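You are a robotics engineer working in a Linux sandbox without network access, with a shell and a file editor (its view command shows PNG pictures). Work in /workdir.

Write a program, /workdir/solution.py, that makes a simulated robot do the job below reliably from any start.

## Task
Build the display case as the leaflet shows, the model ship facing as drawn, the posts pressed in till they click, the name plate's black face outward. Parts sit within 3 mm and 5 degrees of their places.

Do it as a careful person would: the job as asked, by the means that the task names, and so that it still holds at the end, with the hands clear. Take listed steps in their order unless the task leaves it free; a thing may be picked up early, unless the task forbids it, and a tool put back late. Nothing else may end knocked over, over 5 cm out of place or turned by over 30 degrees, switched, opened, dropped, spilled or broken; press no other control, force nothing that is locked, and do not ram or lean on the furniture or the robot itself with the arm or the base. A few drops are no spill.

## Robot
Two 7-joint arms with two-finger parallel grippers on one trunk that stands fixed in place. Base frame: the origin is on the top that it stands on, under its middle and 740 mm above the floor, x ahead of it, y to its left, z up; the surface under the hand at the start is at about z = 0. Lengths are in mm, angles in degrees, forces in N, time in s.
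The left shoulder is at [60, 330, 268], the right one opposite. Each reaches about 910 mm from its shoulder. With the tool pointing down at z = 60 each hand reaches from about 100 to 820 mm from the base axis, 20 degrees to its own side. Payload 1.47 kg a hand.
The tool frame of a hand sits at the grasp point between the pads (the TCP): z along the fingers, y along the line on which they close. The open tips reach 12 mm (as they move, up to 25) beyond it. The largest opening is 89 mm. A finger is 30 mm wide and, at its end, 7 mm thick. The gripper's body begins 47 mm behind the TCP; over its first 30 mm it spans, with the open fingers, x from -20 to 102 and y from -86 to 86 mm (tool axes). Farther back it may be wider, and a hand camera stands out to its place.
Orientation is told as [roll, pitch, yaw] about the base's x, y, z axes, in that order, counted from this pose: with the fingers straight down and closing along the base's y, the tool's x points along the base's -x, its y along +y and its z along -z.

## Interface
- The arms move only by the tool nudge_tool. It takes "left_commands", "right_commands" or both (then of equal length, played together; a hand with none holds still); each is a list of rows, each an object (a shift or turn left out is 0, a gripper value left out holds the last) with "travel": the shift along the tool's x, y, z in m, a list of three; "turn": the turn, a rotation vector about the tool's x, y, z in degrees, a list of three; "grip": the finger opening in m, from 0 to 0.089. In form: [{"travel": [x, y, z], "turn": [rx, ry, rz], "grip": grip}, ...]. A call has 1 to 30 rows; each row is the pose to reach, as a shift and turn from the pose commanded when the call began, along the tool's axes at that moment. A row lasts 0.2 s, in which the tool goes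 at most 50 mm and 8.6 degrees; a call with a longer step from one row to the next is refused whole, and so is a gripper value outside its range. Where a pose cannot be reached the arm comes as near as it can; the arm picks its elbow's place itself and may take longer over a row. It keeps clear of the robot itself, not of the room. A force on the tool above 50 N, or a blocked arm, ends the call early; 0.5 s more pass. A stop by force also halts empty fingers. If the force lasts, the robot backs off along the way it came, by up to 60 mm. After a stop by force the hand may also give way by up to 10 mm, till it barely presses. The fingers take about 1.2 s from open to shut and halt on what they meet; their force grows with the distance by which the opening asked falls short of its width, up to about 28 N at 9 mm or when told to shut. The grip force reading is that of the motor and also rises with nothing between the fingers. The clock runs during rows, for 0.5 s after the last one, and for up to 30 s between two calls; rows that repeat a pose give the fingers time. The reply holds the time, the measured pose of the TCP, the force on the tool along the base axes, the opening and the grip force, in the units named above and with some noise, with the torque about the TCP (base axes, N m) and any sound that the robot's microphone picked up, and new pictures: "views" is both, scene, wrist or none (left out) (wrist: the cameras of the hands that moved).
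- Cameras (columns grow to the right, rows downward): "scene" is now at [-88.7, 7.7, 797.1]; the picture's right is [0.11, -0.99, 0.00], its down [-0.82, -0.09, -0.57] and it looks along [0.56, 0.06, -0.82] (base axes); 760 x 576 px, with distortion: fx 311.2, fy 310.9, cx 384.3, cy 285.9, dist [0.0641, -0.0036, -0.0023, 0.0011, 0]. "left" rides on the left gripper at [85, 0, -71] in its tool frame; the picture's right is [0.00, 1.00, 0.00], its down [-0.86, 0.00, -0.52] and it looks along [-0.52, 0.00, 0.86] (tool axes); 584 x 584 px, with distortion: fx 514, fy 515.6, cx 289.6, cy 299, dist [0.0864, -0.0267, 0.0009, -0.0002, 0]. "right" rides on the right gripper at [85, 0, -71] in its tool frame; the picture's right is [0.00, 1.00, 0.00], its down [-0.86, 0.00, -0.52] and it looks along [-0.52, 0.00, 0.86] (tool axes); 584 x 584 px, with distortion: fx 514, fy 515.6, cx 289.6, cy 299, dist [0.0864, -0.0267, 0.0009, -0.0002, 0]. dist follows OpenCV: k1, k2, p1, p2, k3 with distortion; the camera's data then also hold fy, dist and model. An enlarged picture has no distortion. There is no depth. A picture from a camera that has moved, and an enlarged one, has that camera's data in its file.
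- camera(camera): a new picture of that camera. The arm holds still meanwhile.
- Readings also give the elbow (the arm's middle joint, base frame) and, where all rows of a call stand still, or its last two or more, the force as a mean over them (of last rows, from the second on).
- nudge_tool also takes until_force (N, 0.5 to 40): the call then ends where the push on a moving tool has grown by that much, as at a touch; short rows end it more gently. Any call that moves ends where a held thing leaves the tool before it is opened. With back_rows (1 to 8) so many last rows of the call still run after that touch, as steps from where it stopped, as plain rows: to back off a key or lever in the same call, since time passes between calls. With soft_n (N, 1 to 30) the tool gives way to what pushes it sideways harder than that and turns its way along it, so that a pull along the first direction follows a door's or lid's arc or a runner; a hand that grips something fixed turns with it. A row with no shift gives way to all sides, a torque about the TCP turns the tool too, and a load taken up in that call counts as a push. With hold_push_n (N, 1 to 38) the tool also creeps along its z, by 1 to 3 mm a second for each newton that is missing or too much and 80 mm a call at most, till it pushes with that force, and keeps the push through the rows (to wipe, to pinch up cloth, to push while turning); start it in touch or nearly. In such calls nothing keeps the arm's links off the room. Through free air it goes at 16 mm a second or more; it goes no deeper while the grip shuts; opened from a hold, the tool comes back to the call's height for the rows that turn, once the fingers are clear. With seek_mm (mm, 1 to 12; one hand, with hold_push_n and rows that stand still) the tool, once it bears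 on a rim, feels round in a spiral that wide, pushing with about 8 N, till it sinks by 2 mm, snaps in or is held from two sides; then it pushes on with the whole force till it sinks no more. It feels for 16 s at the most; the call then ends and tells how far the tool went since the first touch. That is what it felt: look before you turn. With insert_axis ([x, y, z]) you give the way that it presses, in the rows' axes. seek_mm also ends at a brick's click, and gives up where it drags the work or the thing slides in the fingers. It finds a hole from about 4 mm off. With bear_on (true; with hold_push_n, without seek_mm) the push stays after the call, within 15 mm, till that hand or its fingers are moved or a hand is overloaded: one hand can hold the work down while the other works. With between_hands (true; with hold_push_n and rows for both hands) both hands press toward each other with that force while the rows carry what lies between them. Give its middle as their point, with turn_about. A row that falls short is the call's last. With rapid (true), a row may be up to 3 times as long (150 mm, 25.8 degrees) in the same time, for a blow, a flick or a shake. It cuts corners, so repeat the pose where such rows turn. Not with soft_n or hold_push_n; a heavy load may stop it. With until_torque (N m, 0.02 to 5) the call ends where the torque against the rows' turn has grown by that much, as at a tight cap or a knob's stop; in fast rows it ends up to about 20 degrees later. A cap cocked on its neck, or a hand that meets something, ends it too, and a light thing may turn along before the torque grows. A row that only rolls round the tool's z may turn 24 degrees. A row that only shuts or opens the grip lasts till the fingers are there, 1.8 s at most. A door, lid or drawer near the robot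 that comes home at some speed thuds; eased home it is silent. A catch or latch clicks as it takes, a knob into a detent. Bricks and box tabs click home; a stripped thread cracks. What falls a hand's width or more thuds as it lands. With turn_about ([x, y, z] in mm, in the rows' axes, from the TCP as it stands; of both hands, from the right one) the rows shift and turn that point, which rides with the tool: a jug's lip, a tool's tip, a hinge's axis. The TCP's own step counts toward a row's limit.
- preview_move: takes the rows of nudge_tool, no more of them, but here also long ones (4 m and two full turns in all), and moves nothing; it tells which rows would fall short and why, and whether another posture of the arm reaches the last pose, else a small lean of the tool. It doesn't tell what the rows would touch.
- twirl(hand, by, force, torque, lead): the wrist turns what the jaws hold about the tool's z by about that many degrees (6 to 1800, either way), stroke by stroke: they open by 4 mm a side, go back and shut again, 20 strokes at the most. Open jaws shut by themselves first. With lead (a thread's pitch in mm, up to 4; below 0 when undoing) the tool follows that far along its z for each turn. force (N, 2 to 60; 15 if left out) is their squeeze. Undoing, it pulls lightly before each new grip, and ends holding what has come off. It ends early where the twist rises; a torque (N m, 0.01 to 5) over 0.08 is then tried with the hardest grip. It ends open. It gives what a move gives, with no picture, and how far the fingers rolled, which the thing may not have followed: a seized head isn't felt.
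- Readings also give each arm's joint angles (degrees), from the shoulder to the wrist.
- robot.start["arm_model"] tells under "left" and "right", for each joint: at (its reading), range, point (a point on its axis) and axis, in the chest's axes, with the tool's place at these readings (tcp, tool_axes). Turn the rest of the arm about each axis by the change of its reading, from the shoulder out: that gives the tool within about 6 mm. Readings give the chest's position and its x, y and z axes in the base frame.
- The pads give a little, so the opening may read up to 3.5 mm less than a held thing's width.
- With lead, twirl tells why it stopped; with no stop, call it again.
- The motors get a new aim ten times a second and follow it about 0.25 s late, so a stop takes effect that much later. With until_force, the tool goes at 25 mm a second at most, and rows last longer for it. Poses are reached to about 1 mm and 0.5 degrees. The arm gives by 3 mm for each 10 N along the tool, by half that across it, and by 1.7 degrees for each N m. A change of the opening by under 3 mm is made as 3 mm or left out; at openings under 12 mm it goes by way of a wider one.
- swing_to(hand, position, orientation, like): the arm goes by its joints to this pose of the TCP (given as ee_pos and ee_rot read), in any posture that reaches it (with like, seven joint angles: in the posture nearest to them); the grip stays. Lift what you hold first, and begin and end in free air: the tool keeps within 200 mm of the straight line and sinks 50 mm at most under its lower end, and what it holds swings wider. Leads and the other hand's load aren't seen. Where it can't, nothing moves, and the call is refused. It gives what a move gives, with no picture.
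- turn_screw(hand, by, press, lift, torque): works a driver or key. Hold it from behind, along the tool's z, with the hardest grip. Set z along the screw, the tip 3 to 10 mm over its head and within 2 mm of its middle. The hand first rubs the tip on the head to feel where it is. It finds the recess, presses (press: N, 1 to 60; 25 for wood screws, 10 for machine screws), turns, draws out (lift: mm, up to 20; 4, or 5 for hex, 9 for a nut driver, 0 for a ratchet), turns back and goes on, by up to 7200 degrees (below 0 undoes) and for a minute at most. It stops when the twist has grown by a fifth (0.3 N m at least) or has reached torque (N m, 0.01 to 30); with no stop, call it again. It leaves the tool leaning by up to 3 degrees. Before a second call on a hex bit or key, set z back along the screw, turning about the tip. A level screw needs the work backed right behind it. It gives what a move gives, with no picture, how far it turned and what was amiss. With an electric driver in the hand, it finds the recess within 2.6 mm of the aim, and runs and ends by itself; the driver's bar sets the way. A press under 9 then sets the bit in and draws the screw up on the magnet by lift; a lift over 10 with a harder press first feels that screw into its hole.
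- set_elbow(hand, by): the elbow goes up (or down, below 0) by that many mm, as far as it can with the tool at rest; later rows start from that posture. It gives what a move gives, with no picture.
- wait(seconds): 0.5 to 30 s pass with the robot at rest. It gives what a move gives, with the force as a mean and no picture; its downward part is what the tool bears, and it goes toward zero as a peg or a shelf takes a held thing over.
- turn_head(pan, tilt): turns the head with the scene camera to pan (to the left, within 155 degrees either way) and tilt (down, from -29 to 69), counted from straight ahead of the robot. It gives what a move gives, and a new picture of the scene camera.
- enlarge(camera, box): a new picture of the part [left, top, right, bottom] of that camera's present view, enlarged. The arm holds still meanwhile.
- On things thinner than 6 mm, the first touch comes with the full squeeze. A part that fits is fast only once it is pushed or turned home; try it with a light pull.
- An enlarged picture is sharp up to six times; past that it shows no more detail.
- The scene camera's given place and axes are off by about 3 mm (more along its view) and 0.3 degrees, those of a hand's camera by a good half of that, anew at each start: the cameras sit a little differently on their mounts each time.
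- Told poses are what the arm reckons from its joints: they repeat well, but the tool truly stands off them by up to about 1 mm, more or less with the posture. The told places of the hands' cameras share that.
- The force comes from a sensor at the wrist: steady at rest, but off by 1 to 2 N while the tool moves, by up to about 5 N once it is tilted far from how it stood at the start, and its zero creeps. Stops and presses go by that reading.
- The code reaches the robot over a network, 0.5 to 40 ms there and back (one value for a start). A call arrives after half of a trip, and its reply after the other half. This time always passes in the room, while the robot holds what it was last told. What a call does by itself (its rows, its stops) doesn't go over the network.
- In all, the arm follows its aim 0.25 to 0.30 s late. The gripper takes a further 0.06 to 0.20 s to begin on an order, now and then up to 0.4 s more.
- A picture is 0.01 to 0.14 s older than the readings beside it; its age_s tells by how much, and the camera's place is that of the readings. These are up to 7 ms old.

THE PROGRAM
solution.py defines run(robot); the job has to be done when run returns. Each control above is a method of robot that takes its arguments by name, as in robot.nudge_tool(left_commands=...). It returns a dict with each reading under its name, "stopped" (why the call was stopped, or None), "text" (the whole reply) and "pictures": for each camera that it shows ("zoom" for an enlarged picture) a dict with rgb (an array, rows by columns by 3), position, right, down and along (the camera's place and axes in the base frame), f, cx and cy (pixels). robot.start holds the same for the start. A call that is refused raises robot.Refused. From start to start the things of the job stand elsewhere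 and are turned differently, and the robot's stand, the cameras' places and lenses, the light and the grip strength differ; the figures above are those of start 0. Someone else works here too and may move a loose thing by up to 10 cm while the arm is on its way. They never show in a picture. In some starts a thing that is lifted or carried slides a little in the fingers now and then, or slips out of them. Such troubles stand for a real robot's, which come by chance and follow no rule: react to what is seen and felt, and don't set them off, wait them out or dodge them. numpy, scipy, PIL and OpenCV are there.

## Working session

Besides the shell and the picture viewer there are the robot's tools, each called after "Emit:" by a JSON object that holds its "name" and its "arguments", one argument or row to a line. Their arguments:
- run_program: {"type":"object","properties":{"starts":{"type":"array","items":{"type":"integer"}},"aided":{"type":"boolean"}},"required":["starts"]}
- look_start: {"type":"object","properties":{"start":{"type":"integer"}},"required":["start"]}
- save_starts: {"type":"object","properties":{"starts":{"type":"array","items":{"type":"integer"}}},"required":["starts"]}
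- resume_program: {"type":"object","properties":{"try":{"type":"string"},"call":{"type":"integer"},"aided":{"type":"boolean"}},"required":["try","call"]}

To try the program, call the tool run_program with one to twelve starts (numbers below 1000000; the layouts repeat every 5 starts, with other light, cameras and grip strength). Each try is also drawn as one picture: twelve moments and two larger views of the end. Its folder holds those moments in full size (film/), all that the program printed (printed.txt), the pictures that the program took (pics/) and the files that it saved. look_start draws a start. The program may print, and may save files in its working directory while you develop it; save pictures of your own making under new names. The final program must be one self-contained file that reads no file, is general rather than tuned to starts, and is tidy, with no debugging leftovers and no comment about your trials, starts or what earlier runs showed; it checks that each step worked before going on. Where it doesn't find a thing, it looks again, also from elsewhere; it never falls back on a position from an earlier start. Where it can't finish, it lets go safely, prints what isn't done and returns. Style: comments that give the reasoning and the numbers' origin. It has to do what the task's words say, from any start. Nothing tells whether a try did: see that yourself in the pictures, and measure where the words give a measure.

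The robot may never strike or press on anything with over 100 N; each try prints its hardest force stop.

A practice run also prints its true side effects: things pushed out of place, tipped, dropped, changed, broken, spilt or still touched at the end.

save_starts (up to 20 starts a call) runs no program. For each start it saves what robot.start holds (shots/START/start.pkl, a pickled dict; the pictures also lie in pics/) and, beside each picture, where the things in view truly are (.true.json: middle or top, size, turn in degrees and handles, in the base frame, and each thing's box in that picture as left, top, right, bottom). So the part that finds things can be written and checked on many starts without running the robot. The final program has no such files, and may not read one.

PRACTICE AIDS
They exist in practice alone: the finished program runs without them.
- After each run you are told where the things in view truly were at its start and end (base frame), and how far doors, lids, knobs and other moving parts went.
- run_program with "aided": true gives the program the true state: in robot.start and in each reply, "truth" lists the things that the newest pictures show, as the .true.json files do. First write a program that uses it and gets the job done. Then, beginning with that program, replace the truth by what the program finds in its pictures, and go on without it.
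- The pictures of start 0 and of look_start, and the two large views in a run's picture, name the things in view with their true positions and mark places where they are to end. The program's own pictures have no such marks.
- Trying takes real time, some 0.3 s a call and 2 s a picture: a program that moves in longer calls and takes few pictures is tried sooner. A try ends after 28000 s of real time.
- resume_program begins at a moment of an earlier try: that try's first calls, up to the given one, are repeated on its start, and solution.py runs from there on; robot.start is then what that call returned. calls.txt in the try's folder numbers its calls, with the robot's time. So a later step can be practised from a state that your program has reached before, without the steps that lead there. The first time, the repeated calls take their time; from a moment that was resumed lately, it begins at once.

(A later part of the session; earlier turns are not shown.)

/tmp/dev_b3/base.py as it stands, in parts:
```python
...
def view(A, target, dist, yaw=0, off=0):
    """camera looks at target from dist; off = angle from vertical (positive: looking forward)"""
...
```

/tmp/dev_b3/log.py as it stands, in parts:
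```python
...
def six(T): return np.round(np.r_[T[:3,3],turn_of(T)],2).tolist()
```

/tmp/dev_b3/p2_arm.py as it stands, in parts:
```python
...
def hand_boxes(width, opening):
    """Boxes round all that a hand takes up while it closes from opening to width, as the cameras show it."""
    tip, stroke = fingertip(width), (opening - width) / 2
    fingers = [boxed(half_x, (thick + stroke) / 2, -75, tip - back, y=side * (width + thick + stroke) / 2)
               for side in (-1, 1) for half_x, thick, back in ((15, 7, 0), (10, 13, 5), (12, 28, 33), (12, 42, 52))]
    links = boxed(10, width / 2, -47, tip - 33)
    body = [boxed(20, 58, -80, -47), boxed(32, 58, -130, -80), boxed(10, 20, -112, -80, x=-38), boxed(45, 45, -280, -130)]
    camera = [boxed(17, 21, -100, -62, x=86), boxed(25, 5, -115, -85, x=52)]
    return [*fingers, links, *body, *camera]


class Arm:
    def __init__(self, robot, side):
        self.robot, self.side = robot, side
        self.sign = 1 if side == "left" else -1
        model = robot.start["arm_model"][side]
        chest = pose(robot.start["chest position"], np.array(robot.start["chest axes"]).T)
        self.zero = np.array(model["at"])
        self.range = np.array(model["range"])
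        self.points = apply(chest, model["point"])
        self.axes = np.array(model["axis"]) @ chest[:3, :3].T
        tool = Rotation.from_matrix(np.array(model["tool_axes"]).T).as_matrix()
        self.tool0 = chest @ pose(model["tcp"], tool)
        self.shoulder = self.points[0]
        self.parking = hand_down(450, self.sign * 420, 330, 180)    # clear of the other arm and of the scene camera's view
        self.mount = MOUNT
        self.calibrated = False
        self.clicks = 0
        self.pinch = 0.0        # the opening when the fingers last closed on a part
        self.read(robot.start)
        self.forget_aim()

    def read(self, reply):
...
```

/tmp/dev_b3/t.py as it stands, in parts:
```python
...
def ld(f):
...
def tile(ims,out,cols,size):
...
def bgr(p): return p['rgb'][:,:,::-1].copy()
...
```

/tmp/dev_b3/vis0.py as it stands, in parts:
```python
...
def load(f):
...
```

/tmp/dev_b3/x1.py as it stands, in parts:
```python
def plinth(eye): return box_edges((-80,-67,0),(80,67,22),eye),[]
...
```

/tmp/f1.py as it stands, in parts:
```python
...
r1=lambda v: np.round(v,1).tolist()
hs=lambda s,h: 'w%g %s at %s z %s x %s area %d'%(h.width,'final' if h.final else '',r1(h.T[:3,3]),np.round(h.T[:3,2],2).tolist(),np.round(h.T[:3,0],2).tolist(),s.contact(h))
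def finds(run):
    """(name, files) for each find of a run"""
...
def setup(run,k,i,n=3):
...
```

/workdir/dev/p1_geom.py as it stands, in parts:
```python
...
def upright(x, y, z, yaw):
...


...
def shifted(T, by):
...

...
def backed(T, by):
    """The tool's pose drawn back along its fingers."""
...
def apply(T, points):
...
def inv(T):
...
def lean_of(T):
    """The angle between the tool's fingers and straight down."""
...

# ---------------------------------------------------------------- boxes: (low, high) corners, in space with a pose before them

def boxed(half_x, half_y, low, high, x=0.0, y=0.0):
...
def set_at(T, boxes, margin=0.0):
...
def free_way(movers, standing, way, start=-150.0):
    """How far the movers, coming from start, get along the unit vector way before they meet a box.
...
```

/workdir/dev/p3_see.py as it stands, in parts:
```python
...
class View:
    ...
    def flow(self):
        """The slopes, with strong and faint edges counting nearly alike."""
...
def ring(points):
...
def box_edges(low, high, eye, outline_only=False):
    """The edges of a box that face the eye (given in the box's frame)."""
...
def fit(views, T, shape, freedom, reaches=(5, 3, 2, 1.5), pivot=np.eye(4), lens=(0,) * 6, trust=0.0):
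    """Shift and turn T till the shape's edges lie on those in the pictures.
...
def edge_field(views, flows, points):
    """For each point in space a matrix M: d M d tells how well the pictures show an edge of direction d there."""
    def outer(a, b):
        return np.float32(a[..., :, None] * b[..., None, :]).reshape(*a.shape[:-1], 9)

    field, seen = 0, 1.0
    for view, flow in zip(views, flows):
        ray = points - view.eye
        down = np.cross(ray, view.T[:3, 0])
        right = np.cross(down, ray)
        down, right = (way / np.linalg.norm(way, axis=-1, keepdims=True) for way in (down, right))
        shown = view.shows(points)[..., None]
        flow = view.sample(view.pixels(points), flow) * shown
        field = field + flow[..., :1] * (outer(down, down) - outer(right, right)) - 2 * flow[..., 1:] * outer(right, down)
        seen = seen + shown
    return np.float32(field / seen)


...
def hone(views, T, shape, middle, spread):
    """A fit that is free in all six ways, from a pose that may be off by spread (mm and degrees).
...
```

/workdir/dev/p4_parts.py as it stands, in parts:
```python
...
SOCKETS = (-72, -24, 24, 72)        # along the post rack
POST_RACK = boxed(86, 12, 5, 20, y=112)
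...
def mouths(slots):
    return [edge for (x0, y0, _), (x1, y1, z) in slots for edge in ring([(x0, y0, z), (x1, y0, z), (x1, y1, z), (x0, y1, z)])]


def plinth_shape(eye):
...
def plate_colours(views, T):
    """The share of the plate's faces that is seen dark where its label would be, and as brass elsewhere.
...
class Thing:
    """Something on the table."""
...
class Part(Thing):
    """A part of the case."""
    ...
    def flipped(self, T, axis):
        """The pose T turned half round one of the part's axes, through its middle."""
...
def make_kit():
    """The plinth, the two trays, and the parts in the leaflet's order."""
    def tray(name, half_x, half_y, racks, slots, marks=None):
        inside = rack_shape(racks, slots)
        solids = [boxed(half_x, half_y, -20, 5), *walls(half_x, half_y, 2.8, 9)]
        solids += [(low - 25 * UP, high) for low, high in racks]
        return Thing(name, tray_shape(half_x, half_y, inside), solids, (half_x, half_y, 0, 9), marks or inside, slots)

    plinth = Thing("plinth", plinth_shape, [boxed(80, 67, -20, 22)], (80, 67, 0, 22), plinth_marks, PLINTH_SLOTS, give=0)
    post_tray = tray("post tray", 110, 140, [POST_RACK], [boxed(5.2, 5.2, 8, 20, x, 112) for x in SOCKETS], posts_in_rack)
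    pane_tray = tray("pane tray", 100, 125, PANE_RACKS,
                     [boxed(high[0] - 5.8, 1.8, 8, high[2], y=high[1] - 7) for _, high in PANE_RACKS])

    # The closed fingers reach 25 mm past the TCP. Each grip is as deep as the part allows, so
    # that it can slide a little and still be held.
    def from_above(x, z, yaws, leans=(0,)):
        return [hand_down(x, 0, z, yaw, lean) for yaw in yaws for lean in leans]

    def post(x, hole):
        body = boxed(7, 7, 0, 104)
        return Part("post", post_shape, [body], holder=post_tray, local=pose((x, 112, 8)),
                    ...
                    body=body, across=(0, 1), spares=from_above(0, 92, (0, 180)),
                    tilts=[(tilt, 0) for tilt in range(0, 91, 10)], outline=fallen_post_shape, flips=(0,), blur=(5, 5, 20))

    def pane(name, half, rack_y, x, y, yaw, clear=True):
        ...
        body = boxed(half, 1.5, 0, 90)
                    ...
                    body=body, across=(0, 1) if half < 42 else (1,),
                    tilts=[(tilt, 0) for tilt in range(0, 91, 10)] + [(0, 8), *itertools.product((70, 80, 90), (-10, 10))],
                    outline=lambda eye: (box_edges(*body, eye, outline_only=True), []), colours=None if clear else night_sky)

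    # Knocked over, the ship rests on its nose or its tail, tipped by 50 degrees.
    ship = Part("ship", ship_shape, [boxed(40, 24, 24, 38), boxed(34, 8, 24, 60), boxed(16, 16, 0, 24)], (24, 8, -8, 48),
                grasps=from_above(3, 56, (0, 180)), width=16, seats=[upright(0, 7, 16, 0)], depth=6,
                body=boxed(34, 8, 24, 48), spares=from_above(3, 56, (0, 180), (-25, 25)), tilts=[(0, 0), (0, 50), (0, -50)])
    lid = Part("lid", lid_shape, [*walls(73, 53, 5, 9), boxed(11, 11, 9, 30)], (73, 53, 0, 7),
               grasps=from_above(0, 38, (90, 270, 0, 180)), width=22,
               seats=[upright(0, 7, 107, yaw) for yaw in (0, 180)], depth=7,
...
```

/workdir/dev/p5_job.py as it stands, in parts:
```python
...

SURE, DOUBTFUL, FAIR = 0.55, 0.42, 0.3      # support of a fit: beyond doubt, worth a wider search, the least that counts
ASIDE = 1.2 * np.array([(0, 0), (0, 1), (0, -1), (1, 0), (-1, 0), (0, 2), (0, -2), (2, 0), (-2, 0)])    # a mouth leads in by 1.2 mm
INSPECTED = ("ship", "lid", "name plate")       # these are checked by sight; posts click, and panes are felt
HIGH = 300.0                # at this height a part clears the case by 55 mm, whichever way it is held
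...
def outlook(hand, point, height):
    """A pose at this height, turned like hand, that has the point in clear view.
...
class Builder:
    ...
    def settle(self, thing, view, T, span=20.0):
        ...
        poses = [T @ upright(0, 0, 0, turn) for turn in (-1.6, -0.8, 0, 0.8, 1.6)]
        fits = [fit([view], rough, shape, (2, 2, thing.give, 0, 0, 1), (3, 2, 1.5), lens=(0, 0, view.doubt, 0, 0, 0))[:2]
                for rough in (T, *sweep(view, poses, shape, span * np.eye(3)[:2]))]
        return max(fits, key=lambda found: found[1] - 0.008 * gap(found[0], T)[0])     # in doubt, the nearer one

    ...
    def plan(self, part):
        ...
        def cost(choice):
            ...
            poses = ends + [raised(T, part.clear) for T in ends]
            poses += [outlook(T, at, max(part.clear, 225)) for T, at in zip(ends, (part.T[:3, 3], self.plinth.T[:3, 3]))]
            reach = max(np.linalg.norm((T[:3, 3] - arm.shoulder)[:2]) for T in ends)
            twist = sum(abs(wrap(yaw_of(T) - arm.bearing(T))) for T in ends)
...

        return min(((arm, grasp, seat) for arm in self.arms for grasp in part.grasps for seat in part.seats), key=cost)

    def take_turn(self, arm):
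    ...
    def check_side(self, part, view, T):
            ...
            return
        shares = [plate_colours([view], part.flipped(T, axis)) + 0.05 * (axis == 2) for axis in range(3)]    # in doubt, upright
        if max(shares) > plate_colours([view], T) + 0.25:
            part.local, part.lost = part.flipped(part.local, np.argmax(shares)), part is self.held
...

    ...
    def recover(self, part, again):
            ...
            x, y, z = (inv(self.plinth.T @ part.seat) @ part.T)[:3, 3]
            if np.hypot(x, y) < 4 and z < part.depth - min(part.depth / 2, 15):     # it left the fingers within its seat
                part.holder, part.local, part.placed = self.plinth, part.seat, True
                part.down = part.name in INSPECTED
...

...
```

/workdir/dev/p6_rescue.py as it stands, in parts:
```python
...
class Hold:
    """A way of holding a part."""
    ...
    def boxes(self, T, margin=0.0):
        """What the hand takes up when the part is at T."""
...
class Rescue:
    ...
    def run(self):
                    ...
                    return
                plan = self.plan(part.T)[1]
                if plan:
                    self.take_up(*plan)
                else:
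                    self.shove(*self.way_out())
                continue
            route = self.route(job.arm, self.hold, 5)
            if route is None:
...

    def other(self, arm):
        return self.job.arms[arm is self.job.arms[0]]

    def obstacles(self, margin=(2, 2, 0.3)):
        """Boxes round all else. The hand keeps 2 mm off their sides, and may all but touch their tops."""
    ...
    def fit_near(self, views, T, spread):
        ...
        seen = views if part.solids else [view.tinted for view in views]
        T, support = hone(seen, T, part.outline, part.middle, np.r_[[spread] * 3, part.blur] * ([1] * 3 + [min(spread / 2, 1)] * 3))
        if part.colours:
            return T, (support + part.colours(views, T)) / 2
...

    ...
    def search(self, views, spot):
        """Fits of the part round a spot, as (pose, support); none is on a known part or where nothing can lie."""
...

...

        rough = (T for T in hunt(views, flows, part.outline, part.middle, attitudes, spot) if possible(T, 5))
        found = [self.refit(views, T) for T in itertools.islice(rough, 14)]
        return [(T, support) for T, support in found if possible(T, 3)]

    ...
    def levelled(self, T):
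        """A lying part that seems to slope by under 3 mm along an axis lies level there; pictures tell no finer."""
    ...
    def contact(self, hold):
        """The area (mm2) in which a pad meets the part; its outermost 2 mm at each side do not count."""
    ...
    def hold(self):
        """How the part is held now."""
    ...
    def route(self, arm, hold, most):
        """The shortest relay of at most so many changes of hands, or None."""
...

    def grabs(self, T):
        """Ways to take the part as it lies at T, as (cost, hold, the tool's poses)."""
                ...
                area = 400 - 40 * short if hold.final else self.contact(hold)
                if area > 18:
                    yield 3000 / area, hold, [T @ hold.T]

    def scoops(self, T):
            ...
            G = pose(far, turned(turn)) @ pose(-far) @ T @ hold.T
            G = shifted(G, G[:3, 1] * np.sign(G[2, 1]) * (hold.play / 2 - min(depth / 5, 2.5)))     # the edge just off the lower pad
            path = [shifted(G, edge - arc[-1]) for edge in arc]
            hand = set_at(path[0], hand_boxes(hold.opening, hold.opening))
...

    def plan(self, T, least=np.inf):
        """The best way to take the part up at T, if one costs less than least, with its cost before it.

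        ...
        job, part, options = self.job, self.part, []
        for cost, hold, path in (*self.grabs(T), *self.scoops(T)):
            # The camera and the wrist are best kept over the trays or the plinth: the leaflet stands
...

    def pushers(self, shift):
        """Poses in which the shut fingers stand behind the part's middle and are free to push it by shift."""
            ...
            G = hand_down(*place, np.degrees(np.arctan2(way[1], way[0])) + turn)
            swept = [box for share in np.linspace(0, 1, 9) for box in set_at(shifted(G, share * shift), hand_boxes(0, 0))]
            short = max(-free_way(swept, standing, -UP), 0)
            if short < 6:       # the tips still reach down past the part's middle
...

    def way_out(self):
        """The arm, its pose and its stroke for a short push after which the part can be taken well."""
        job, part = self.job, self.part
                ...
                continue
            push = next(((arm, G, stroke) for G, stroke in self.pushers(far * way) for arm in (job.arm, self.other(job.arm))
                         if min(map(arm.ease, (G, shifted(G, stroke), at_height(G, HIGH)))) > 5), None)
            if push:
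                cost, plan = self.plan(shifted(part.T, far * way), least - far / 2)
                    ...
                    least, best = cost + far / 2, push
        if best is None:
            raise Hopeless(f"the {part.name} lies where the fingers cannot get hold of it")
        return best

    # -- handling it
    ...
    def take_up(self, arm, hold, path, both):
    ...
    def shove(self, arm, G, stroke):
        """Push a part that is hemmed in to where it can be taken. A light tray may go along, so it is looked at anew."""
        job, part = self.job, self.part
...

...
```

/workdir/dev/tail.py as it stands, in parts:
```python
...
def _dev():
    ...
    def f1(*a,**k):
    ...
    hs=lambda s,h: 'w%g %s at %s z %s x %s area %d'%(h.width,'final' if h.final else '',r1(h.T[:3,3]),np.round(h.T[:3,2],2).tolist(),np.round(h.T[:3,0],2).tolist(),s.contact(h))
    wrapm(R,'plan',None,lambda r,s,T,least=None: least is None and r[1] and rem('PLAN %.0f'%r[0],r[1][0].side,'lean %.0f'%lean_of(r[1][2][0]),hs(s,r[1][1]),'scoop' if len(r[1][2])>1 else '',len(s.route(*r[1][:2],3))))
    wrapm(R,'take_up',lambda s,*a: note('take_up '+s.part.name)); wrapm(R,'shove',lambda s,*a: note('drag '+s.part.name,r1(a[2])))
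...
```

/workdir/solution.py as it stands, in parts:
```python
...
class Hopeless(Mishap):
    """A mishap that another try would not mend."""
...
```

```bash
cd /workdir; cat /tmp/f1.py; echo ------; cat /tmp/g1.py; echo ------; cat /tmp/f2.py; echo -----; cat /tmp/g3.py; echo ----; cat dev/t.py; ls runs/028_start2 | head -20; cat runs/028_start2/printed.txt
```

```text
exec(open('/workdir/dev/t.py').read())
class Rb: pass
r1=lambda v: np.round(v,1).tolist()
hs=lambda s,h: 'w%g %s at %s z %s x %s area %d'%(h.width,'final' if h.final else '',r1(h.T[:3,3]),np.round(h.T[:3,2],2).tolist(),np.round(h.T[:3,0],2).tolist(),s.contact(h))
def finds(run):
    """(name, files) for each find of a run"""
    out=[];cur=None
    for l in open(f'/workdir/runs/{run}/log.txt'):
        if l.startswith('# ') and not l.startswith('#  '):
            cur=None
            if l.startswith('# find'): cur=[l[7:].strip(),[]]; out.append(cur)
        elif cur and ' camera ' in l and "scene" not in l: cur[1].append('/workdir/runs/%s/v%03d'%(run,int(l.split()[0])))
    return out
def setup(run,k,i,n=3):
    global B
    Rb.start=pickle.load(open('/workdir/shots/%d/start.pkl'%(int(run.split('start')[1])%5),'rb')); B=Builder(Rb)
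    name,fs=finds(run)[k]; p=ld(fs[0]); load(p); part=B.parts[i]; assert part.name==name
    part.holder,part.local=None,p['world'][name+str(i+3)]; B.arm=B.arms[1]; R=Rescue(B,part); vs=[]
    for f in fs[:n]:
        v=wv(f)[1]; v.doubt=0; v.blockers+=[box for thing in R.others for box in set_at(thing.T,thing.solids,-1)]; vs.append(v)
    tr={(tuple(t['centre']),t['tilt']) for f in fs[:n] for t in ld(f)['truth'] if t['name']==TN.get(name,name)}
    return R,vs,apply(part.T,part.middle)*(1,1,0),tr,fs
if __name__=='__main__':
    R,vs,spot,tr,fs=setup('025_start5',1,6); print(tr,spot)
    ims=[bgr(ld(f)) for f in fs[:3]]
    R,vs,spot,tr,fs=setup('025_start2',1,6); print(tr,spot)
    tile(ims+[bgr(ld(f)) for f in fs[:3]],'/tmp/a.png',3,(480,480))
    p=ld(shots('025_start4','carry star')[0]); print([(t['centre'],t['tilt'],t['yaw']) for t in p['truth'] if 'backdrop' in t['name']],apply(p['world']['star backdrop8'],(0,0,45)))
------
__name__='x'; exec(open('/tmp/f1.py').read())
run,k,i=sys.argv[1],int(sys.argv[2]),int(sys.argv[3])
R,vs,spot,tr,fs=setup(run,k,i); t0=time.time(); part=R.part
err=lambda T: min(np.linalg.norm(apply(T,R.part.middle)-c) for c,_ in tr) if tr else -1
h0=hunt
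def hunt(*a,**k):
    r=h0(*a,**k); print('rough near truth:',[(j,round(err(T)),round(R.footing(T,5),1)) for j,T in enumerate(r) if err(T)<12]); return r
F=sorted(R.search(vs,spot),key=lambda f:-f[1])
print(run,tr,' '.join('%.2f/%.0f'%(s,err(T)) for T,s in F[:6]),'%.0fs'%(time.time()-t0),flush=True)
if part.colours: print([round(part.colours(vs,T),2) for T,s in F[:6]])
------
__name__='x'; exec(open('/tmp/f1.py').read())
k=int(sys.argv[1]); cases=[]
for run in sorted(d.split('/')[-1] for d in glob.glob('/workdir/runs/02[125]_*')):
    prev=None
    for j,(name,fs) in enumerate(finds(run)):
        if name!=prev and len(fs)>=3: cases.append((run,j,name))
        prev=name
for run,j,name in cases[k::2]:
    p=ld(finds(run)[j][1][0]); W=p['world']
    idx=[int(n[len(name):])-3 for n in W if re.fullmatch(re.escape(name)+r'\d+',n)]
    i=min(idx,key=lambda i:-W[name+str(i+3)][2,3]*(np.linalg.norm(W[name+str(i+3)][:2,3]-W['plinth0'][:2,3])>90))
    R,vs,spot,tr,fs=setup(run,j,i); t0=time.time(); F=sorted(R.search(vs,spot),key=lambda f:-f[1])
    err=lambda T: min(np.linalg.norm(apply(T,R.part.middle)-c) for c,_ in tr) if tr else -1
    print(run,name,[t for t in tr if len(tr)<2 or t[1]>3][:1],' '.join('%.2f/%.0f'%(s,err(T)) for T,s in F[:4]),'%.0fs'%(time.time()-t0),flush=True)
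-----
__name__='x'; exec(open('/tmp/f1.py').read())
cases=[]
for run in sorted(d.split('/')[-1] for d in glob.glob('/workdir/runs/02[1258]_*')):
    prev=None
    for j,(name,fs) in enumerate(finds(run)):
        if name!=prev and len(fs)>=3 and 'pane' in name: cases.append((run,j,name))
        prev=name
def index(run,j,name):
    p=ld(finds(run)[j][1][0]); W=p['world']
    idx=[int(n[len(name):])-3 for n in W if re.fullmatch(re.escape(name)+r'\d+',n)]
    return min(idx,key=lambda i:-W[name+str(i+3)][2,3]*(np.linalg.norm(W[name+str(i+3)][:2,3]-W['plinth0'][:2,3])>90))
def prep(run,j,name):
    R,vs,spot,tr,fs=setup(run,j,index(run,j,name))
    oth=[apply(t.T,t.middle) for t in B.parts if t.name==name and t is not R.part]
    tr=[t for t in tr if all(np.linalg.norm(np.array(t[0])-o)>5 for o in oth)]
    return R,vs,spot,tr
if __name__=='x' and len(sys.argv)>1 and sys.argv[1] in '01':
  out={}
  for c in cases[int(sys.argv[1])::2]:
    R,vs,spot,tr=prep(*c); part=R.part; rough=[]
    h0=hunt
    R.refit=lambda v,T:(T,0)
    def hunt(*a,**k):
        r=h0(*a,**k); rough.extend(r); return r
    t0=time.time(); R.search(vs,spot); hunt=h0; out[c]=rough
    err=lambda T: min([np.linalg.norm(apply(T,R.part.middle)-c) for c,_ in tr]+[999])
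    ok=[T for T in rough if R.footing(T,5)>-5]
    print(c,tr,len(ok),[(j,round(err(T))) for j,T in enumerate(ok) if err(T)<9],'%.0fs'%(time.time()-t0),flush=True)
  pickle.dump(out,open('/tmp/rough%s.pk'%sys.argv[1],'wb'))
----
import sys,glob,pickle,json,time
sys.path.insert(0,"/workdir/dev")
for f in ('p1_geom','p2_arm','p3_see','p4_parts','p5_job','p6_rescue'):
    try: exec(open(f'/workdir/dev/{f}.py').read())
    except FileNotFoundError: pass
np.set_printoptions(precision=2,suppress=True,linewidth=160)
def ld(f):
    if f.endswith('.png'): f=f[:-4]
    try: p=pickle.load(open(f+'.pk','rb'))
    except FileNotFoundError:
        try: return pickle.load(open(f+'.pkl','rb'))
        except FileNotFoundError: p={k:(np.array(v) if isinstance(v,list) else v) for k,v in json.load(open(f+'.json')).items()}
    p['rgb']=cv2.imread(f+'.png')[:,:,::-1].copy(); return p
def six(T): return np.r_[T[:3,3],turn_of(T)]
def draw(view,T,shape,k=2,im=None,crop=None,col=(0,255,255)):
    if im is None: im=cv2.resize(np.clip(view.rgb[:,:,::-1],0,255).astype(np.uint8),None,fx=k,fy=k,interpolation=cv2.INTER_CUBIC)
    pts,al=edge_points(view,T,shape)
    if len(pts)==0: return im
    uv,n,s=edge_match(view,T,pts,al,1.5); p=view.pixels(apply(T,pts)); ok=(np.abs(((uv-p)*n).sum(1))<0.9)&(s>FAINT)
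    for q,o in zip((p+0.5)*k-0.5,ok): cv2.circle(im,tuple(int(x) for x in np.round(q*16)),14,col if o else (0,0,255),-1,cv2.LINE_AA,4)
    if crop is not None:
        lo=np.maximum(p.min(0)-crop,0)*k; hi=(p.max(0)+crop)*k; im=im[int(lo[1]):int(hi[1]),int(lo[0]):int(hi[0])]
    return im
def resid(views,T,shape,reach=2.5):
    """mean miss in mm for each model edge"""
    for view in views:
        eye=apply(inv(T),view.eye); edges,sol=shape(eye)
        for a,b in edges:
            pts,al=edge_points(view,T,lambda e:([(a,b)],sol))
            if len(pts)<2: continue
            uv,n,s=edge_match(view,T,pts,al,reach); p=view.pixels(apply(T,pts)); m=((uv-p)*n).sum(1)
            g=np.array([((view.pixels(apply(T,pts+e*.1))-p)*n).sum(1).mean()/.1 for e in np.eye(3)])
            k=np.argmax(np.abs(g[:2])); print(a,b,'n',len(pts),'d%s %.2f'%('xy'[k],np.median(m)/g[k]),'dz %.1f'%(np.median(m)/g[2]),'s %.3f sd %.2f'%(np.median(s),m.std()))
def tile(ims,out,cols,size):
    o=[]
    for i in ims:
        k=min(size[0]/i.shape[1],size[1]/i.shape[0]); j=cv2.resize(i,None,fx=k,fy=k,interpolation=cv2.INTER_AREA if k<1 else cv2.INTER_CUBIC)
        c=np.zeros((size[1],size[0],3),np.uint8); j=j[:size[1],:size[0]]; c[:j.shape[0],:j.shape[1]]=j; o.append(c)
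    while len(o)%cols: o.append(o[0]*0)
    cv2.imwrite(out,np.vstack([np.hstack(o[i:i+cols]) for i in range(0,len(o),cols)]))
def pv(v): return dict(position=v.T[:3,3],right=v.T[:3,0],down=v.T[:3,1],along=v.T[:3,2],f=v.f[0],fy=v.f[1],cx=v.centre[0],cy=v.centre[1],dist=v.dist,rgb=np.clip(v.rgb,0,255).astype(np.uint8))
def ray(v,uv):
    x=(np.array(uv,float)-v.centre)/v.f
    if v.dist is not None: x=cv2.undistortPoints(np.array([[uv]],float),np.array([[v.f[0],0,v.centre[0]],[0,v.f[1],v.centre[1]],[0,0,1]]),np.array(v.dist))[0,0]
    return v.T[:3,:3]@np.r_[x,1]
def tri(pairs):
    A=np.zeros((3,3)); b=np.zeros(3)
    for v,uv in pairs:
        d=ray(v,uv); d/=np.linalg.norm(d); M=np.eye(3)-np.outer(d,d); A+=M; b+=M@v.eye
    return np.linalg.solve(A,b)
def onz(v,uv,z):
    d=ray(v,uv); return v.eye+d*(z-v.eye[2])/d[2]
def shots(run,pat):
    """saved wrist pictures of a run whose tag matches"""
    out=[]
    for f in sorted(glob.glob(f'/workdir/runs/{run}/v*.pk')):
        p=pickle.load(open(f,'rb'))
        if re.search(pat,p['tag']): out.append(f[:-3])
    return out
def truths(p,name): return [upright(t['centre'][0],t['centre'][1],t['foot_top_z'][0],t['yaw']) for t in p['truth'] or [] if t['name']==name]
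def bgr(p): return p['rgb'][:,:,::-1].copy()
def wv(f):
    p=ld(f); v=View(p)
    v.T=v.T@p['fix'] if 'fix' in p else p['cam']
    v.blockers=fingers(p['T'],p['w']); return p,v
def near(p,name,to=None):
    ts=truths(p,name); to=p['T'][:3,3] if to is None else to
    return min(ts,key=lambda T:np.linalg.norm(T[:2,3]-to[:2])) if ts else None
def survey(items,shape,reach=2.0,minn=3):
    """per model edge: least-squares shift across it, over many (view,T)"""
    acc={}
    for view,T in items:
        edges,sol=shape(apply(inv(T),view.eye))
        for a,b in edges:
            pts,al=edge_points(view,T,lambda e:([(a,b)],sol))
            if len(pts)<2: continue
            uv,n,s=edge_match(view,T,pts,al,reach); p=view.pixels(apply(T,pts)); m=((uv-p)*n).sum(1)
            g=np.array([((view.pixels(apply(T,pts+e*.1))-p)*n).sum(1).mean()/.1 for e in np.eye(3)])
            acc.setdefault(tuple(np.round(np.r_[a,b],1)),[]).append((g,np.median(m),np.median(s)))
    for k,l in sorted(acc.items()):
        if len(l)<minn: continue
        G=np.array([x[0] for x in l]); m=np.array([x[1] for x in l]); w=np.ones(len(m))
        for i in range(5):
            d=np.linalg.solve(G.T@(G*w[:,None])+np.eye(3)*.3,G.T@(w*m)); r=m-G@d; w=1/(1+(r/.5)**2)
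        print(' '.join('%g'%x for x in k[:3]),'|',' '.join('%g'%x for x in k[3:]),' n',len(l),'d',d.round(1),'r %.1f s %.3f'%(np.median(np.abs(r)),np.median([x[2] for x in l])))
RUNS=['011_start%d'%i for i in range(5,11)]+['010_start%d'%i for i in (1,2,3,4)]
def start_truth(n):
    out=[]
    for k in (n%5,n%5+5,n%5+10,n%5+15):
        for c in ('scene','left','right'):
            j=json.load(open(f'/workdir/shots/{k}/pics/000_{c}.true.json')); out+=j if isinstance(j,list) else j.get('things',j.get('truth'))
    return {'truth':out}
def load(p):
    th=[B.plinth,B.post_tray,B.pane_tray,*B.parts]
    W=[p['world'][t.name+str(i)] for i,t in enumerate(th)]
    for t,T in zip(th[:3],W): t.local=T
    for t,T in zip(th[3:],W[3:]):
        t.holder,t.local=None,T
        if T is None: continue
        for h in th[:3]:
            L=inv(h.T)@T
            if (np.abs(L[:2,3])<h.top[:2]).all() and T[2,3]<(110 if t.name=='lid' else 23) and not (h is not B.plinth and t.name in('ship','lid')): t.holder,t.local=h,L

def drops(pat='.',runs='017'):
    """groups of pictures of dropped parts: (run, tag, index, files)"""
    out=[]
    for d in sorted(glob.glob(f'/workdir/runs/{runs}_*')):
        cur=None
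        for l in open(d+'/log.txt'):
            if l.startswith('# ') and not l.startswith('#  '):
                cur=None; m=re.match(r'# lost (.*) (\d+) (\w+) h=(\d+)',l)
                if m and re.search(pat,l): cur=[d.split('/')[-1],m.group(1),int(m.group(2)),m.group(3),int(m.group(4)),[]]; out.append(cur)
            elif cur and ' camera ' in l: cur[-1].append('%s/v%03d'%(d,int(l.split()[0])))
    return [o for o in out if o[-1]]
TN={'ship':'model ship','post':'corner post','lid':'case lid'}
def lost_truth(o):
    best=None
    for f in o[-1]:
        p=pickle.load(open(f+'.pk','rb')); at=[W for n,W in p['world'].items() if n==o[1]+str(o[2]+3)][0][:3,3]
        for t in p['truth']:
            if t['name']==TN.get(o[1],o[1]):
                k=np.linalg.norm(np.array(t['centre'][:2])-at[:2])-(60 if t['tilt']>5 and o[3]=='drop' else 0)
                if best is None or k<best[0]: best=(k,t,at)
    return best and best[1:]
calls.txt
film
film.png
log.txt
pics
printed.txt
s005.pk
s005.png
s007.pk
s007.png
s008.pk
s008.png
s010.pk
s010.png
s011.pk
s011.png
s013.pk
s013.png
s015.pk
s015.png
star backdrop: dropped on purpose from 53
HOPELESS the star backdrop lies where the fingers cannot get hold of it
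narrow pane: dropped on purpose from 104
HOPELESS the narrow pane is not to be found
narrow pane: the fingers closed to 8.0 mm, not on the narrow pane
narrow pane: the fingers closed to 8.0 mm, not on the narrow pane
narrow pane: the fingers closed to 8.0 mm, not on the narrow pane
HOPELESS the narrow pane is not to be found
wide pane: dropped on purpose from 107
name plate: dropped on purpose from 94
HOPELESS the name plate lies where the fingers cannot get hold of it
```

```bash
cd /workdir; cp -r dev /tmp/dev_b4; python3 - <<'E'
import re
def sub(f,a,b):
    s=open(f).read(); assert s.count(a)==1,(f,a,s.count(a)); open(f,'w').write(s.replace(a,b))
f='dev/p1_geom.py'
sub(f,"# ---------------------------------------------------------------- boxes: (low, high) corners, in space with a pose before them",
"# ---------------------------------------------------------------- boxes: (low, high), or (pose, low, high)")
f='dev/p2_arm.py'
sub(f,"""    body = [boxed(20, 58, -80, -47), boxed(32, 58, -130, -80), boxed(10, 20, -112, -80, x=-38), boxed(45, 45, -280, -130)]
""","""    body = [boxed(20, 58, -80, -47), boxed(32, 58, -130, -80), boxed(10, 20, -112, -80, x=-38),
            boxed(45, 45, -280, -130)]
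""")
sub(f,"    # clear of the other arm and of the scene camera's view","    # clear of the other arm and of the head's view")
f='dev/p3_see.py'
sub(f,"""        field = field + flow[..., :1] * (outer(down, down) - outer(right, right)) - 2 * flow[..., 1:] * outer(right, down)
""","""        field = (field + flow[..., :1] * (outer(down, down) - outer(right, right))
                 - 2 * flow[..., 1:] * outer(right, down))
""")
f='dev/p4_parts.py'
sub(f,"""    return [edge for (x0, y0, _), (x1, y1, z) in slots for edge in ring([(x0, y0, z), (x1, y0, z), (x1, y1, z), (x0, y1, z)])]
""","""    return [edge for (x0, y0, _), (x1, y1, z) in slots
            for edge in ring([(x0, y0, z), (x1, y0, z), (x1, y1, z), (x0, y1, z)])]
""")
sub(f,"""    plinth = Thing("plinth", plinth_shape, [boxed(80, 67, -20, 22)], (80, 67, 0, 22), plinth_marks, PLINTH_SLOTS, give=0)
    post_tray = tray("post tray", 110, 140, [POST_RACK], [boxed(5.2, 5.2, 8, 20, x, 112) for x in SOCKETS], posts_in_rack)
""","""    plinth = Thing("plinth", plinth_shape, [boxed(80, 67, -20, 22)], (80, 67, 0, 22), plinth_marks,
                   PLINTH_SLOTS, give=0)
    post_tray = tray("post tray", 110, 140, [POST_RACK],
                     [boxed(5.2, 5.2, 8, 20, x, 112) for x in SOCKETS], posts_in_rack)
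""")
sub(f,"""                    tilts=[(tilt, 0) for tilt in range(0, 91, 10)], outline=fallen_post_shape, flips=(0,), blur=(5, 5, 20))
""","""                    tilts=toppling, outline=fallen_post_shape, flips=(0,), blur=(5, 5, 20))
""")
sub(f,"""                    tilts=[(tilt, 0) for tilt in range(0, 91, 10)] + [(0, 8), *itertools.product((70, 80, 90), (-10, 10))],
                    outline=lambda eye: (box_edges(*body, eye, outline_only=True), []), colours=None if clear else night_sky)
""","""                    tilts=[*toppling, (0, 8), *itertools.product((70, 80, 90), (-10, 10))],
                    outline=lambda eye: (box_edges(*body, eye, outline_only=True), []),
                    colours=None if clear else night_sky)
""")
sub(f,"""    # The closed fingers reach 25 mm past the TCP.""","""    toppling = [(tilt, 0) for tilt in range(0, 91, 10)]

    # The closed fingers reach 25 mm past the TCP.""")
sub(f,"""    ship = Part("ship", ship_shape, [boxed(40, 24, 24, 38), boxed(34, 8, 24, 60), boxed(16, 16, 0, 24)], (24, 8, -8, 48),
                grasps=from_above(3, 56, (0, 180)), width=16, seats=[upright(0, 7, 16, 0)], depth=6,
                body=boxed(34, 8, 24, 48), spares=from_above(3, 56, (0, 180), (-25, 25)), tilts=[(0, 0), (0, 50), (0, -50)])
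""","""    ship = Part("ship", ship_shape, [boxed(40, 24, 24, 38), boxed(34, 8, 24, 60), boxed(16, 16, 0, 24)],
                (24, 8, -8, 48), grasps=from_above(3, 56, (0, 180)), width=16, seats=[upright(0, 7, 16, 0)], depth=6,
                body=boxed(34, 8, 24, 48), spares=from_above(3, 56, (0, 180), (-25, 25)),
                tilts=[(0, 0), (0, 50), (0, -50)])
""")
f='dev/p5_job.py'
sub(f,"""SURE, DOUBTFUL, FAIR = 0.55, 0.42, 0.3      # support of a fit: beyond doubt, worth a wider search, the least that counts
ASIDE = 1.2 * np.array([(0, 0), (0, 1), (0, -1), (1, 0), (-1, 0), (0, 2), (0, -2), (2, 0), (-2, 0)])    # a mouth leads in by 1.2 mm
""","""# The support of a fit: beyond doubt, worth a wider search, and the least that counts.
SURE, DOUBTFUL, FAIR = 0.55, 0.42, 0.3
# Where to aim, one after the other, when a part lands on its seat's rim; a mouth leads in by 1.2 mm.
ASIDE = 1.2 * np.array([(0, 0), (0, 1), (0, -1), (1, 0), (-1, 0), (0, 2), (0, -2), (2, 0), (-2, 0)])
""")
sub(f,"""        fits = [fit([view], rough, shape, (2, 2, thing.give, 0, 0, 1), (3, 2, 1.5), lens=(0, 0, view.doubt, 0, 0, 0))[:2]
""","""        freedom, lens = (2, 2, thing.give, 0, 0, 1), (0, 0, view.doubt, 0, 0, 0)
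        fits = [fit([view], rough, shape, freedom, (3, 2, 1.5), lens=lens)[:2]
""")
sub(f,"""        return min(((arm, grasp, seat) for arm in self.arms for grasp in part.grasps for seat in part.seats), key=cost)
""","""        return min(itertools.product(self.arms, part.grasps, part.seats), key=cost)
""") if False else None
sub(f,"""            poses += [outlook(T, at, max(part.clear, 225)) for T, at in zip(ends, (part.T[:3, 3], self.plinth.T[:3, 3]))]
""","""            poses += [outlook(T, thing.T[:3, 3], max(part.clear, 225)) for T, thing in zip(ends, (part, self.plinth))]
""")
sub(f,"""        return min(((arm, grasp, seat) for arm in self.arms for grasp in part.grasps for seat in part.seats), key=cost)
""","""        return min(itertools.product(self.arms, part.grasps, part.seats), key=cost)
""")
sub(f,"""        shares = [plate_colours([view], part.flipped(T, axis)) + 0.05 * (axis == 2) for axis in range(3)]    # in doubt, upright
""","""        shares = [plate_colours([view], part.flipped(T, axis)) for axis in range(3)]
        shares[2] += 0.05       # in doubt, it stands upright
""")
sub(f,"""            if np.hypot(x, y) < 4 and z < part.depth - min(part.depth / 2, 15):     # it left the fingers within its seat
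""","""            if np.hypot(x, y) < 4 and z < part.depth - min(part.depth / 2, 15):     # it slipped within its seat
""")
f='dev/p6_rescue.py'
sub(f,"""        T, support = hone(seen, T, part.outline, part.middle, np.r_[[spread] * 3, part.blur] * ([1] * 3 + [min(spread / 2, 1)] * 3))
""","""        spreads = np.r_[np.full(3, spread), np.multiply(part.blur, min(spread / 2, 1))]
        T, support = hone(seen, T, part.outline, part.middle, spreads)
""")
sub(f,"itertools.islice(rough, 14)","itertools.islice(rough, 24)")
sub(f,"""            G = shifted(G, G[:3, 1] * np.sign(G[2, 1]) * (hold.play / 2 - min(depth / 5, 2.5)))     # the edge just off the lower pad
""","""            # The edge is to come just off the lower pad.
            G = shifted(G, G[:3, 1] * np.sign(G[2, 1]) * (hold.play / 2 - min(depth / 5, 2.5)))
""")
sub(f,"""            swept = [box for share in np.linspace(0, 1, 9) for box in set_at(shifted(G, share * shift), hand_boxes(0, 0))]
""","""            swept = [box for by in np.linspace(0 * shift, shift, 9) for box in set_at(shifted(G, by), hand_boxes(0, 0))]
""")
sub(f,"""            push = next(((arm, G, stroke) for G, stroke in self.pushers(far * way) for arm in (job.arm, self.other(job.arm))
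""","""            push = next(((arm, G, stroke) for G, stroke in self.pushers(far * way)
                         for arm in (job.arm, self.other(job.arm))
""")
sub(f,'''        """Push a part that is hemmed in to where it can be taken. A light tray may go along, so it is looked at anew."""''',
'''        """Push a part that is hemmed in to where it can be taken. A light tray may go along, so it is seen anew."""''')
E
awk 'length>120 {print FILENAME":"FNR": "length}' dev/p[1-6]*.py; grep -n "find name plate" -A40 runs/028_start2/log.txt | grep '^[0-9]*.#' | cut -c1-200 | tail; cat /tmp/r4.py | head -20
```

```text
789:# find name plate
800-#  hunt 0.90 mid [547.7, -96.3, 6.4] z [-1.0, -0.01, -0.01]; 0.88 mid [547.5, -96.4, 6.3] z [1.0, 0.01, 0.04];
801-#  home? [1.4, -0.5, -2.6, -0.3, -0.6, -0.2] 0.31
811-#  refit 6 2.5 [0.0, -1.0, -0.1, -5.4, 0.3, -0.7] 0.93
812-#  FOUND name plate  mid [547.9, -96.4, 6.5] z [-1.0, -0.02, 0.0] TRUE [548.0, -97.0, 7.0] tilt 90
813-# hopeless the name plate lies where the fingers cannot get hold of it
814-#  MISHAP the name plate lies where the fingers cannot get hold of it
815-# give_up
819-#  cpu 859
exec(open('/workdir/dev/t.py').read())
class Rb: start=pickle.load(open('/workdir/shots/0/start.pkl','rb'))
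r1=lambda v: np.round(v,1).tolist()
hs=lambda s,h: 'w%g %s at %s z %s x %s area %d'%(h.width,'final' if h.final else '',r1(h.T[:3,3]),np.round(h.T[:3,2],2).tolist(),np.round(h.T[:3,0],2).tolist(),s.contact(h))
def case(i,place,tilt,yaw=0,run='021_start0'):
    """part i lying in the pane tray's frame"""
    global B
    B=Builder(Rb); p=ld(shots(run,'pick star')[0]); load(p); part=B.parts[i]
    for q in B.parts[5:i]: q.holder,q.local=B.plinth,q.seats[0]
    part.holder=None; part.local=B.pane_tray.T@pose(place,turned((0,0,yaw))@turned((tilt,0,0)))@pose(-part.middle)
    B.arm=B.arms[1]; t0=time.time(); R=Rescue(B,part); t1=time.time(); P=R.plan()
    print(part.name,place,tilt,'%.0f+%.0fs'%(t1-t0,time.time()-t1),end=' ')
    if not P:
        try: print('none',R.way_out(),'%.0fs'%(time.time()-t1))
        except Mishap as m: print(m)
        return R
    arm,h,path,both=P; print(arm.side,'lean %.0f..%.0f'%(lean_of(path[0]),lean_of(path[-1])),r1(path[0][:3,3]),r1(path[-1][:3,3]),r1(path[0][:3,2]),hs(R,h),*['\n     -> '+hs(R,x) for x in R.route(arm,h)],flush=True)
    return R
if __name__=='__main__':
  case(10,(-30,-66,6.5),-90); case(10,(0,-66,6.5),-90); case(10,(0,-102,12),-62); case(10,(0,-87,16.5),90); case(10,(0,-160,1.5),90)
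```

```bash
cd /workdir; cat > /tmp/h1.py <<'E'
__name__='x'; exec(open('/tmp/f1.py').read())
run='028_start2'
F=finds(run); k=[j for j,(n,f) in enumerate(F) if n=='name plate'][0]
R,vs,spot,tr,fs=setup(run,k,10); part=R.part
T=max(R.search(vs,spot),key=lambda f:f[1])[0]; part.local=R.levelled(T)
pickle.dump(part.local,open('/tmp/h1.pk','wb'))
print(r1(six(inv(B.pane_tray.T)@part.T)), r1(apply(inv(B.pane_tray.T)@part.T,part.middle)))
for p in B.parts: print(p.name, p.holder and p.holder.name)
g=sorted(R.grabs(part.T),key=lambda g:g[0]); print(len(g))
for c,h,p in g[:10]: print(round(c),hs(R,h),round(lean_of(p[0])))
tile([bgr(ld(f)) for f in fs[3:6]],'/tmp/a.png',3,(500,500))
E
OMP_NUM_THREADS=1 python3 /tmp/h1.py
```

```text
[3.1, -118.1, 6.7, 0.3, 127.1, 127.1] [3.2, -106.1, 6.7]
ship plinth
post plinth
post plinth
post plinth
post plinth
star backdrop pane tray
narrow pane None
narrow pane pane tray
wide pane plinth
lid plinth
name plate None
0
```

View /tmp/a.png

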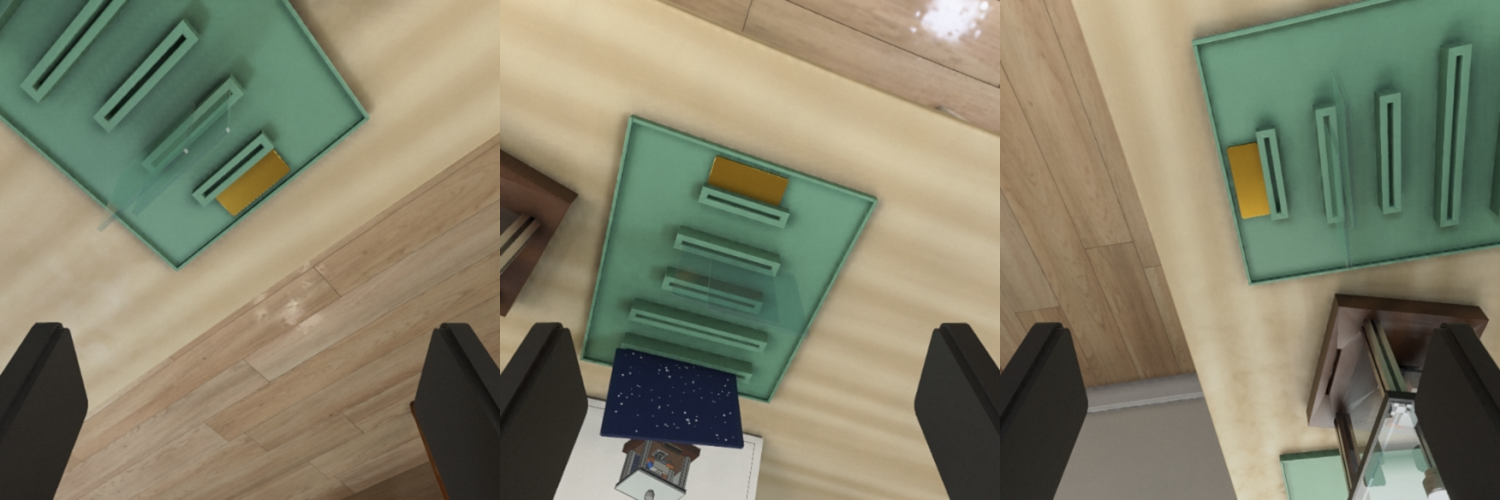

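```bash
cd /workdir; cat > /tmp/h2.py <<'E'
__name__='x'; exec(open('/tmp/f1.py').read())
run='028_start2'
F=finds(run); k=[j for j,(n,f) in enumerate(F) if n=='name plate'][0]
R,vs,spot,tr,fs=setup(run,k,10); part=R.part; part.local=pickle.load(open('/tmp/h1.pk','rb'))
for p in B.parts[5:9]: p.holder,p.local=B.plinth,p.seats[0]
for margin in ((2,2,.3),(1,1,.3),(.7,.7,.1)):
  standing=R.obstacles(margin); out=[]; T=part.T
  for hold in R.holds:
    G=T@hold.T
    if lean_of(G)<65:
        short=max(-free_way(hold.boxes(T),standing,G[:3,2]),0); h=Hold(backed(hold.T,short),hold.width); out.append((R.contact(h),short,h))
  out.sort(key=lambda o:-o[0]); print(margin)
  for a,s,h in out[:6]: print('  ',a,round(s,1),hs(R,h),round(lean_of(T@h.T)))
E
OMP_NUM_THREADS=1 python3 /tmp/h2.py
```

```text
(2, 2, 0.3)
   11.25 10.6 w60  at [0.0, 22.8, 7.8] z [0.0, -0.97, -0.26] x [0.0, 0.26, -0.97] area 11 15
   11.25 10.6 w60  at [0.0, 22.8, 7.8] z [0.0, -0.97, -0.26] x [0.0, -0.26, 0.97] area 11 15
   8.25 9.9 w60  at [0.0, 23.1, 2.7] z [0.0, -0.97, -0.26] x [0.0, 0.26, -0.97] area 8 15
   8.25 9.9 w60  at [0.0, 23.1, 2.7] z [0.0, -0.97, -0.26] x [0.0, -0.26, 0.97] area 8 15
   4.25 15.1 w60  at [0.0, 24.3, 3.7] z [0.0, -0.87, 0.5] x [0.0, -0.5, -0.87] area 4 30
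   4.25 15.1 w60  at [0.0, 24.3, 3.7] z [0.0, -0.87, 0.5] x [0.0, 0.5, 0.87] area 4 30
(1, 1, 0.3)
   11.25 10.6 w60  at [0.0, 22.8, 7.8] z [0.0, -0.97, -0.26] x [0.0, 0.26, -0.97] area 11 15
   11.25 10.6 w60  at [0.0, 22.8, 7.8] z [0.0, -0.97, -0.26] x [0.0, -0.26, 0.97] area 11 15
   10.5 9.6 w60  at [0.0, 22.9, 2.6] z [0.0, -0.97, -0.26] x [0.0, 0.26, -0.97] area 10 15
   10.5 9.6 w60  at [0.0, 22.9, 2.6] z [0.0, -0.97, -0.26] x [0.0, -0.26, 0.97] area 10 15
   4.25 15.1 w60  at [0.0, 24.3, 3.7] z [0.0, -0.87, 0.5] x [0.0, -0.5, -0.87] area 4 30
   4.25 15.1 w60  at [0.0, 24.3, 3.7] z [0.0, -0.87, 0.5] x [0.0, 0.5, 0.87] area 4 30
(0.7, 0.7, 0.1)
   13.25 10.4 w60  at [0.0, 22.6, 7.7] z [0.0, -0.97, -0.26] x [0.0, 0.26, -0.97] area 13 15
   13.25 10.4 w60  at [0.0, 22.6, 7.7] z [0.0, -0.97, -0.26] x [0.0, -0.26, 0.97] area 13 15
   13.0 9.3 w60  at [0.0, 22.6, 2.5] z [0.0, -0.97, -0.26] x [0.0, 0.26, -0.97] area 13 15
   13.0 9.3 w60  at [0.0, 22.6, 2.5] z [0.0, -0.97, -0.26] x [0.0, -0.26, 0.97] area 13 15
   5.25 14.8 w60  at [0.0, 24.1, 3.9] z [0.0, -0.87, 0.5] x [0.0, -0.5, -0.87] area 5 30
   5.25 14.8 w60  at [0.0, 24.1, 3.9] z [0.0, -0.87, 0.5] x [0.0, 0.5, 0.87] area 5 30
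```

```bash
cd /workdir; python3 - <<'E'
def sub(f,a,b):
    s=open(f).read(); assert s.count(a)==1,(f,a,s.count(a)); open(f,'w').write(s.replace(a,b))
f='dev/p6_rescue.py'
sub(f,"""                plan = self.plan(part.T)[1]
                if plan:
                    self.take_up(*plan)
                else:
                    self.shove(*self.way_out())
                continue
""","""                self.retrieve()
                continue
""")
sub(f,"""    def other(self, arm):
""","""    def retrieve(self):
        \"\"\"Take the part up, or push it to where it can be. A grip with the pads' corners is the last resort.\"\"\"
        plan = self.plan(self.part.T)[1]
        push = None if plan else self.way_out()
        if push:
            return self.shove(*push)
        plan = plan or self.plan(self.part.T, least_area=6)[1]
        if not plan:
            raise Hopeless(f"the {self.part.name} lies where the fingers cannot get hold of it")
        self.take_up(*plan)

    def other(self, arm):
""")
sub(f,"def grabs(self, T):","def grabs(self, T, least_area):")
sub(f,"if area > 18:","if area > least_area:")
sub(f,"def plan(self, T, least=np.inf):","def plan(self, T, least=np.inf, least_area=18):")
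sub(f,"*self.grabs(T), ","*self.grabs(T, least_area), ")
sub(f,"""        if best is None:
            raise Hopeless(f"the {part.name} lies where the fingers cannot get hold of it")
        return best
""","""        return best
""")
sub(f,'''"""The arm, its pose and its stroke for a short push after which the part can be taken well."""''','''"""The arm, its pose and its stroke for a short push after which the part can be taken well, or None."""''')
sub('dev/tail.py',"lambda r,s,T,least=None: least","lambda r,s,T,least=None,**k: least")
E
cat > dev/p0_doc.py <<'E'
"""Builds the display case in the leaflet's order: ship, posts, backdrop, panes, lid, name plate.

Finding. The scene camera finds the plinth, the trays and the loose parts by fitting their edges
to its pictures. Before each grasp and each seating the hand's camera fits them again from close
by, since the seats leave about a millimetre and since someone may have moved a thing meanwhile.

Seating. A part is taken from above and lowered till it bears. The hand's height tells whether it
is in its seat; a post is pressed till it clicks, and ship, lid and name plate are checked by sight.

Mishaps. A part that slides in the fingers is measured there anew. One that falls is sought, taken
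up as it lies, and passed from hand to hand till it is held as its seat needs.

Lengths are in mm, angles in degrees and forces in N; poses are in the base frame unless told otherwise.
"""

E
cat > /tmp/h3.py <<'E'
__name__='x'; exec(open('/tmp/f1.py').read())
run='028_start2'
F=finds(run); k=[j for j,(n,f) in enumerate(F) if n=='name plate'][0]
R,vs,spot,tr,fs=setup(run,k,10); part=R.part; part.local=pickle.load(open('/tmp/h1.pk','rb'))
for p in B.parts[5:9]: p.holder,p.local=B.plinth,p.seats[0]
t0=time.time()
R.take_up=lambda arm,h,path,both: print('take',arm.side,hs(R,h),six(path[0]),len(R.route(arm,h,3)))
R.shove=lambda *a: print('shove',a)
R.retrieve(); print(time.time()-t0)
E
cat > /tmp/unused.py <<'E'
import ast,sys,collections,builtins,symtable
src=open('/workdir/solution.py').read(); t=ast.parse(src)
uses=collections.Counter()
for n in ast.walk(t):
    if isinstance(n,ast.Name) and isinstance(n.ctx,ast.Load): uses[n.id]+=1
    if isinstance(n,ast.Attribute) and isinstance(n.ctx,ast.Load): uses[n.attr]+=1
for n in ast.walk(t):
    if isinstance(n,(ast.FunctionDef,ast.ClassDef)) and not uses[n.name] and not n.name.startswith('__'): print('unused def',n.name,n.lineno)
    if isinstance(n,ast.Attribute) and isinstance(n.ctx,ast.Store) and not uses[n.attr]: print('unused attr',n.attr,n.lineno)
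    if isinstance(n,ast.alias) and not uses[n.asname or n.name]: print('unused import',n.name)
    if isinstance(n,ast.FunctionDef):
        st={m.id for m in ast.walk(n) if isinstance(m,ast.Name) and isinstance(m.ctx,ast.Store)}|{a.arg for a in n.args.args}
        ld={m.id for m in ast.walk(n) if isinstance(m,ast.Name) and isinstance(m.ctx,ast.Load)}
        for x in st-ld-{'_','self'}: print('unused local',x,'in',n.name)
top=symtable.symtable(src,'s','exec'); G={s.get_name() for s in top.get_symbols() if s.is_assigned() or s.is_imported()}
def walk(s):
    for y in s.get_symbols():
        if y.is_global() and y.is_referenced() and y.get_name() not in G and not hasattr(builtins,y.get_name()): print('undefined',y.get_name(),s.get_name())
    for c in s.get_children(): walk(c)
walk(top)
for g in G:
    if not uses[g]: print('unused global',g)
E
dev/mk final; python3 /tmp/unused.py; OMP_NUM_THREADS=1 python3 /tmp/h3.py; wc -l solution.py
```

```text
unused local k in box_edges
unused local eye in plinth_marks
unused attr torque 203
take right w60  at [0.0, 22.8, 7.8] z [0.0, -0.97, -0.26] x [0.0, -0.26, 0.97] area 11 [551.95 -96.29  29.17  -0.93 165.     0.12] 2
26.308886528015137
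1951 solution.py
```

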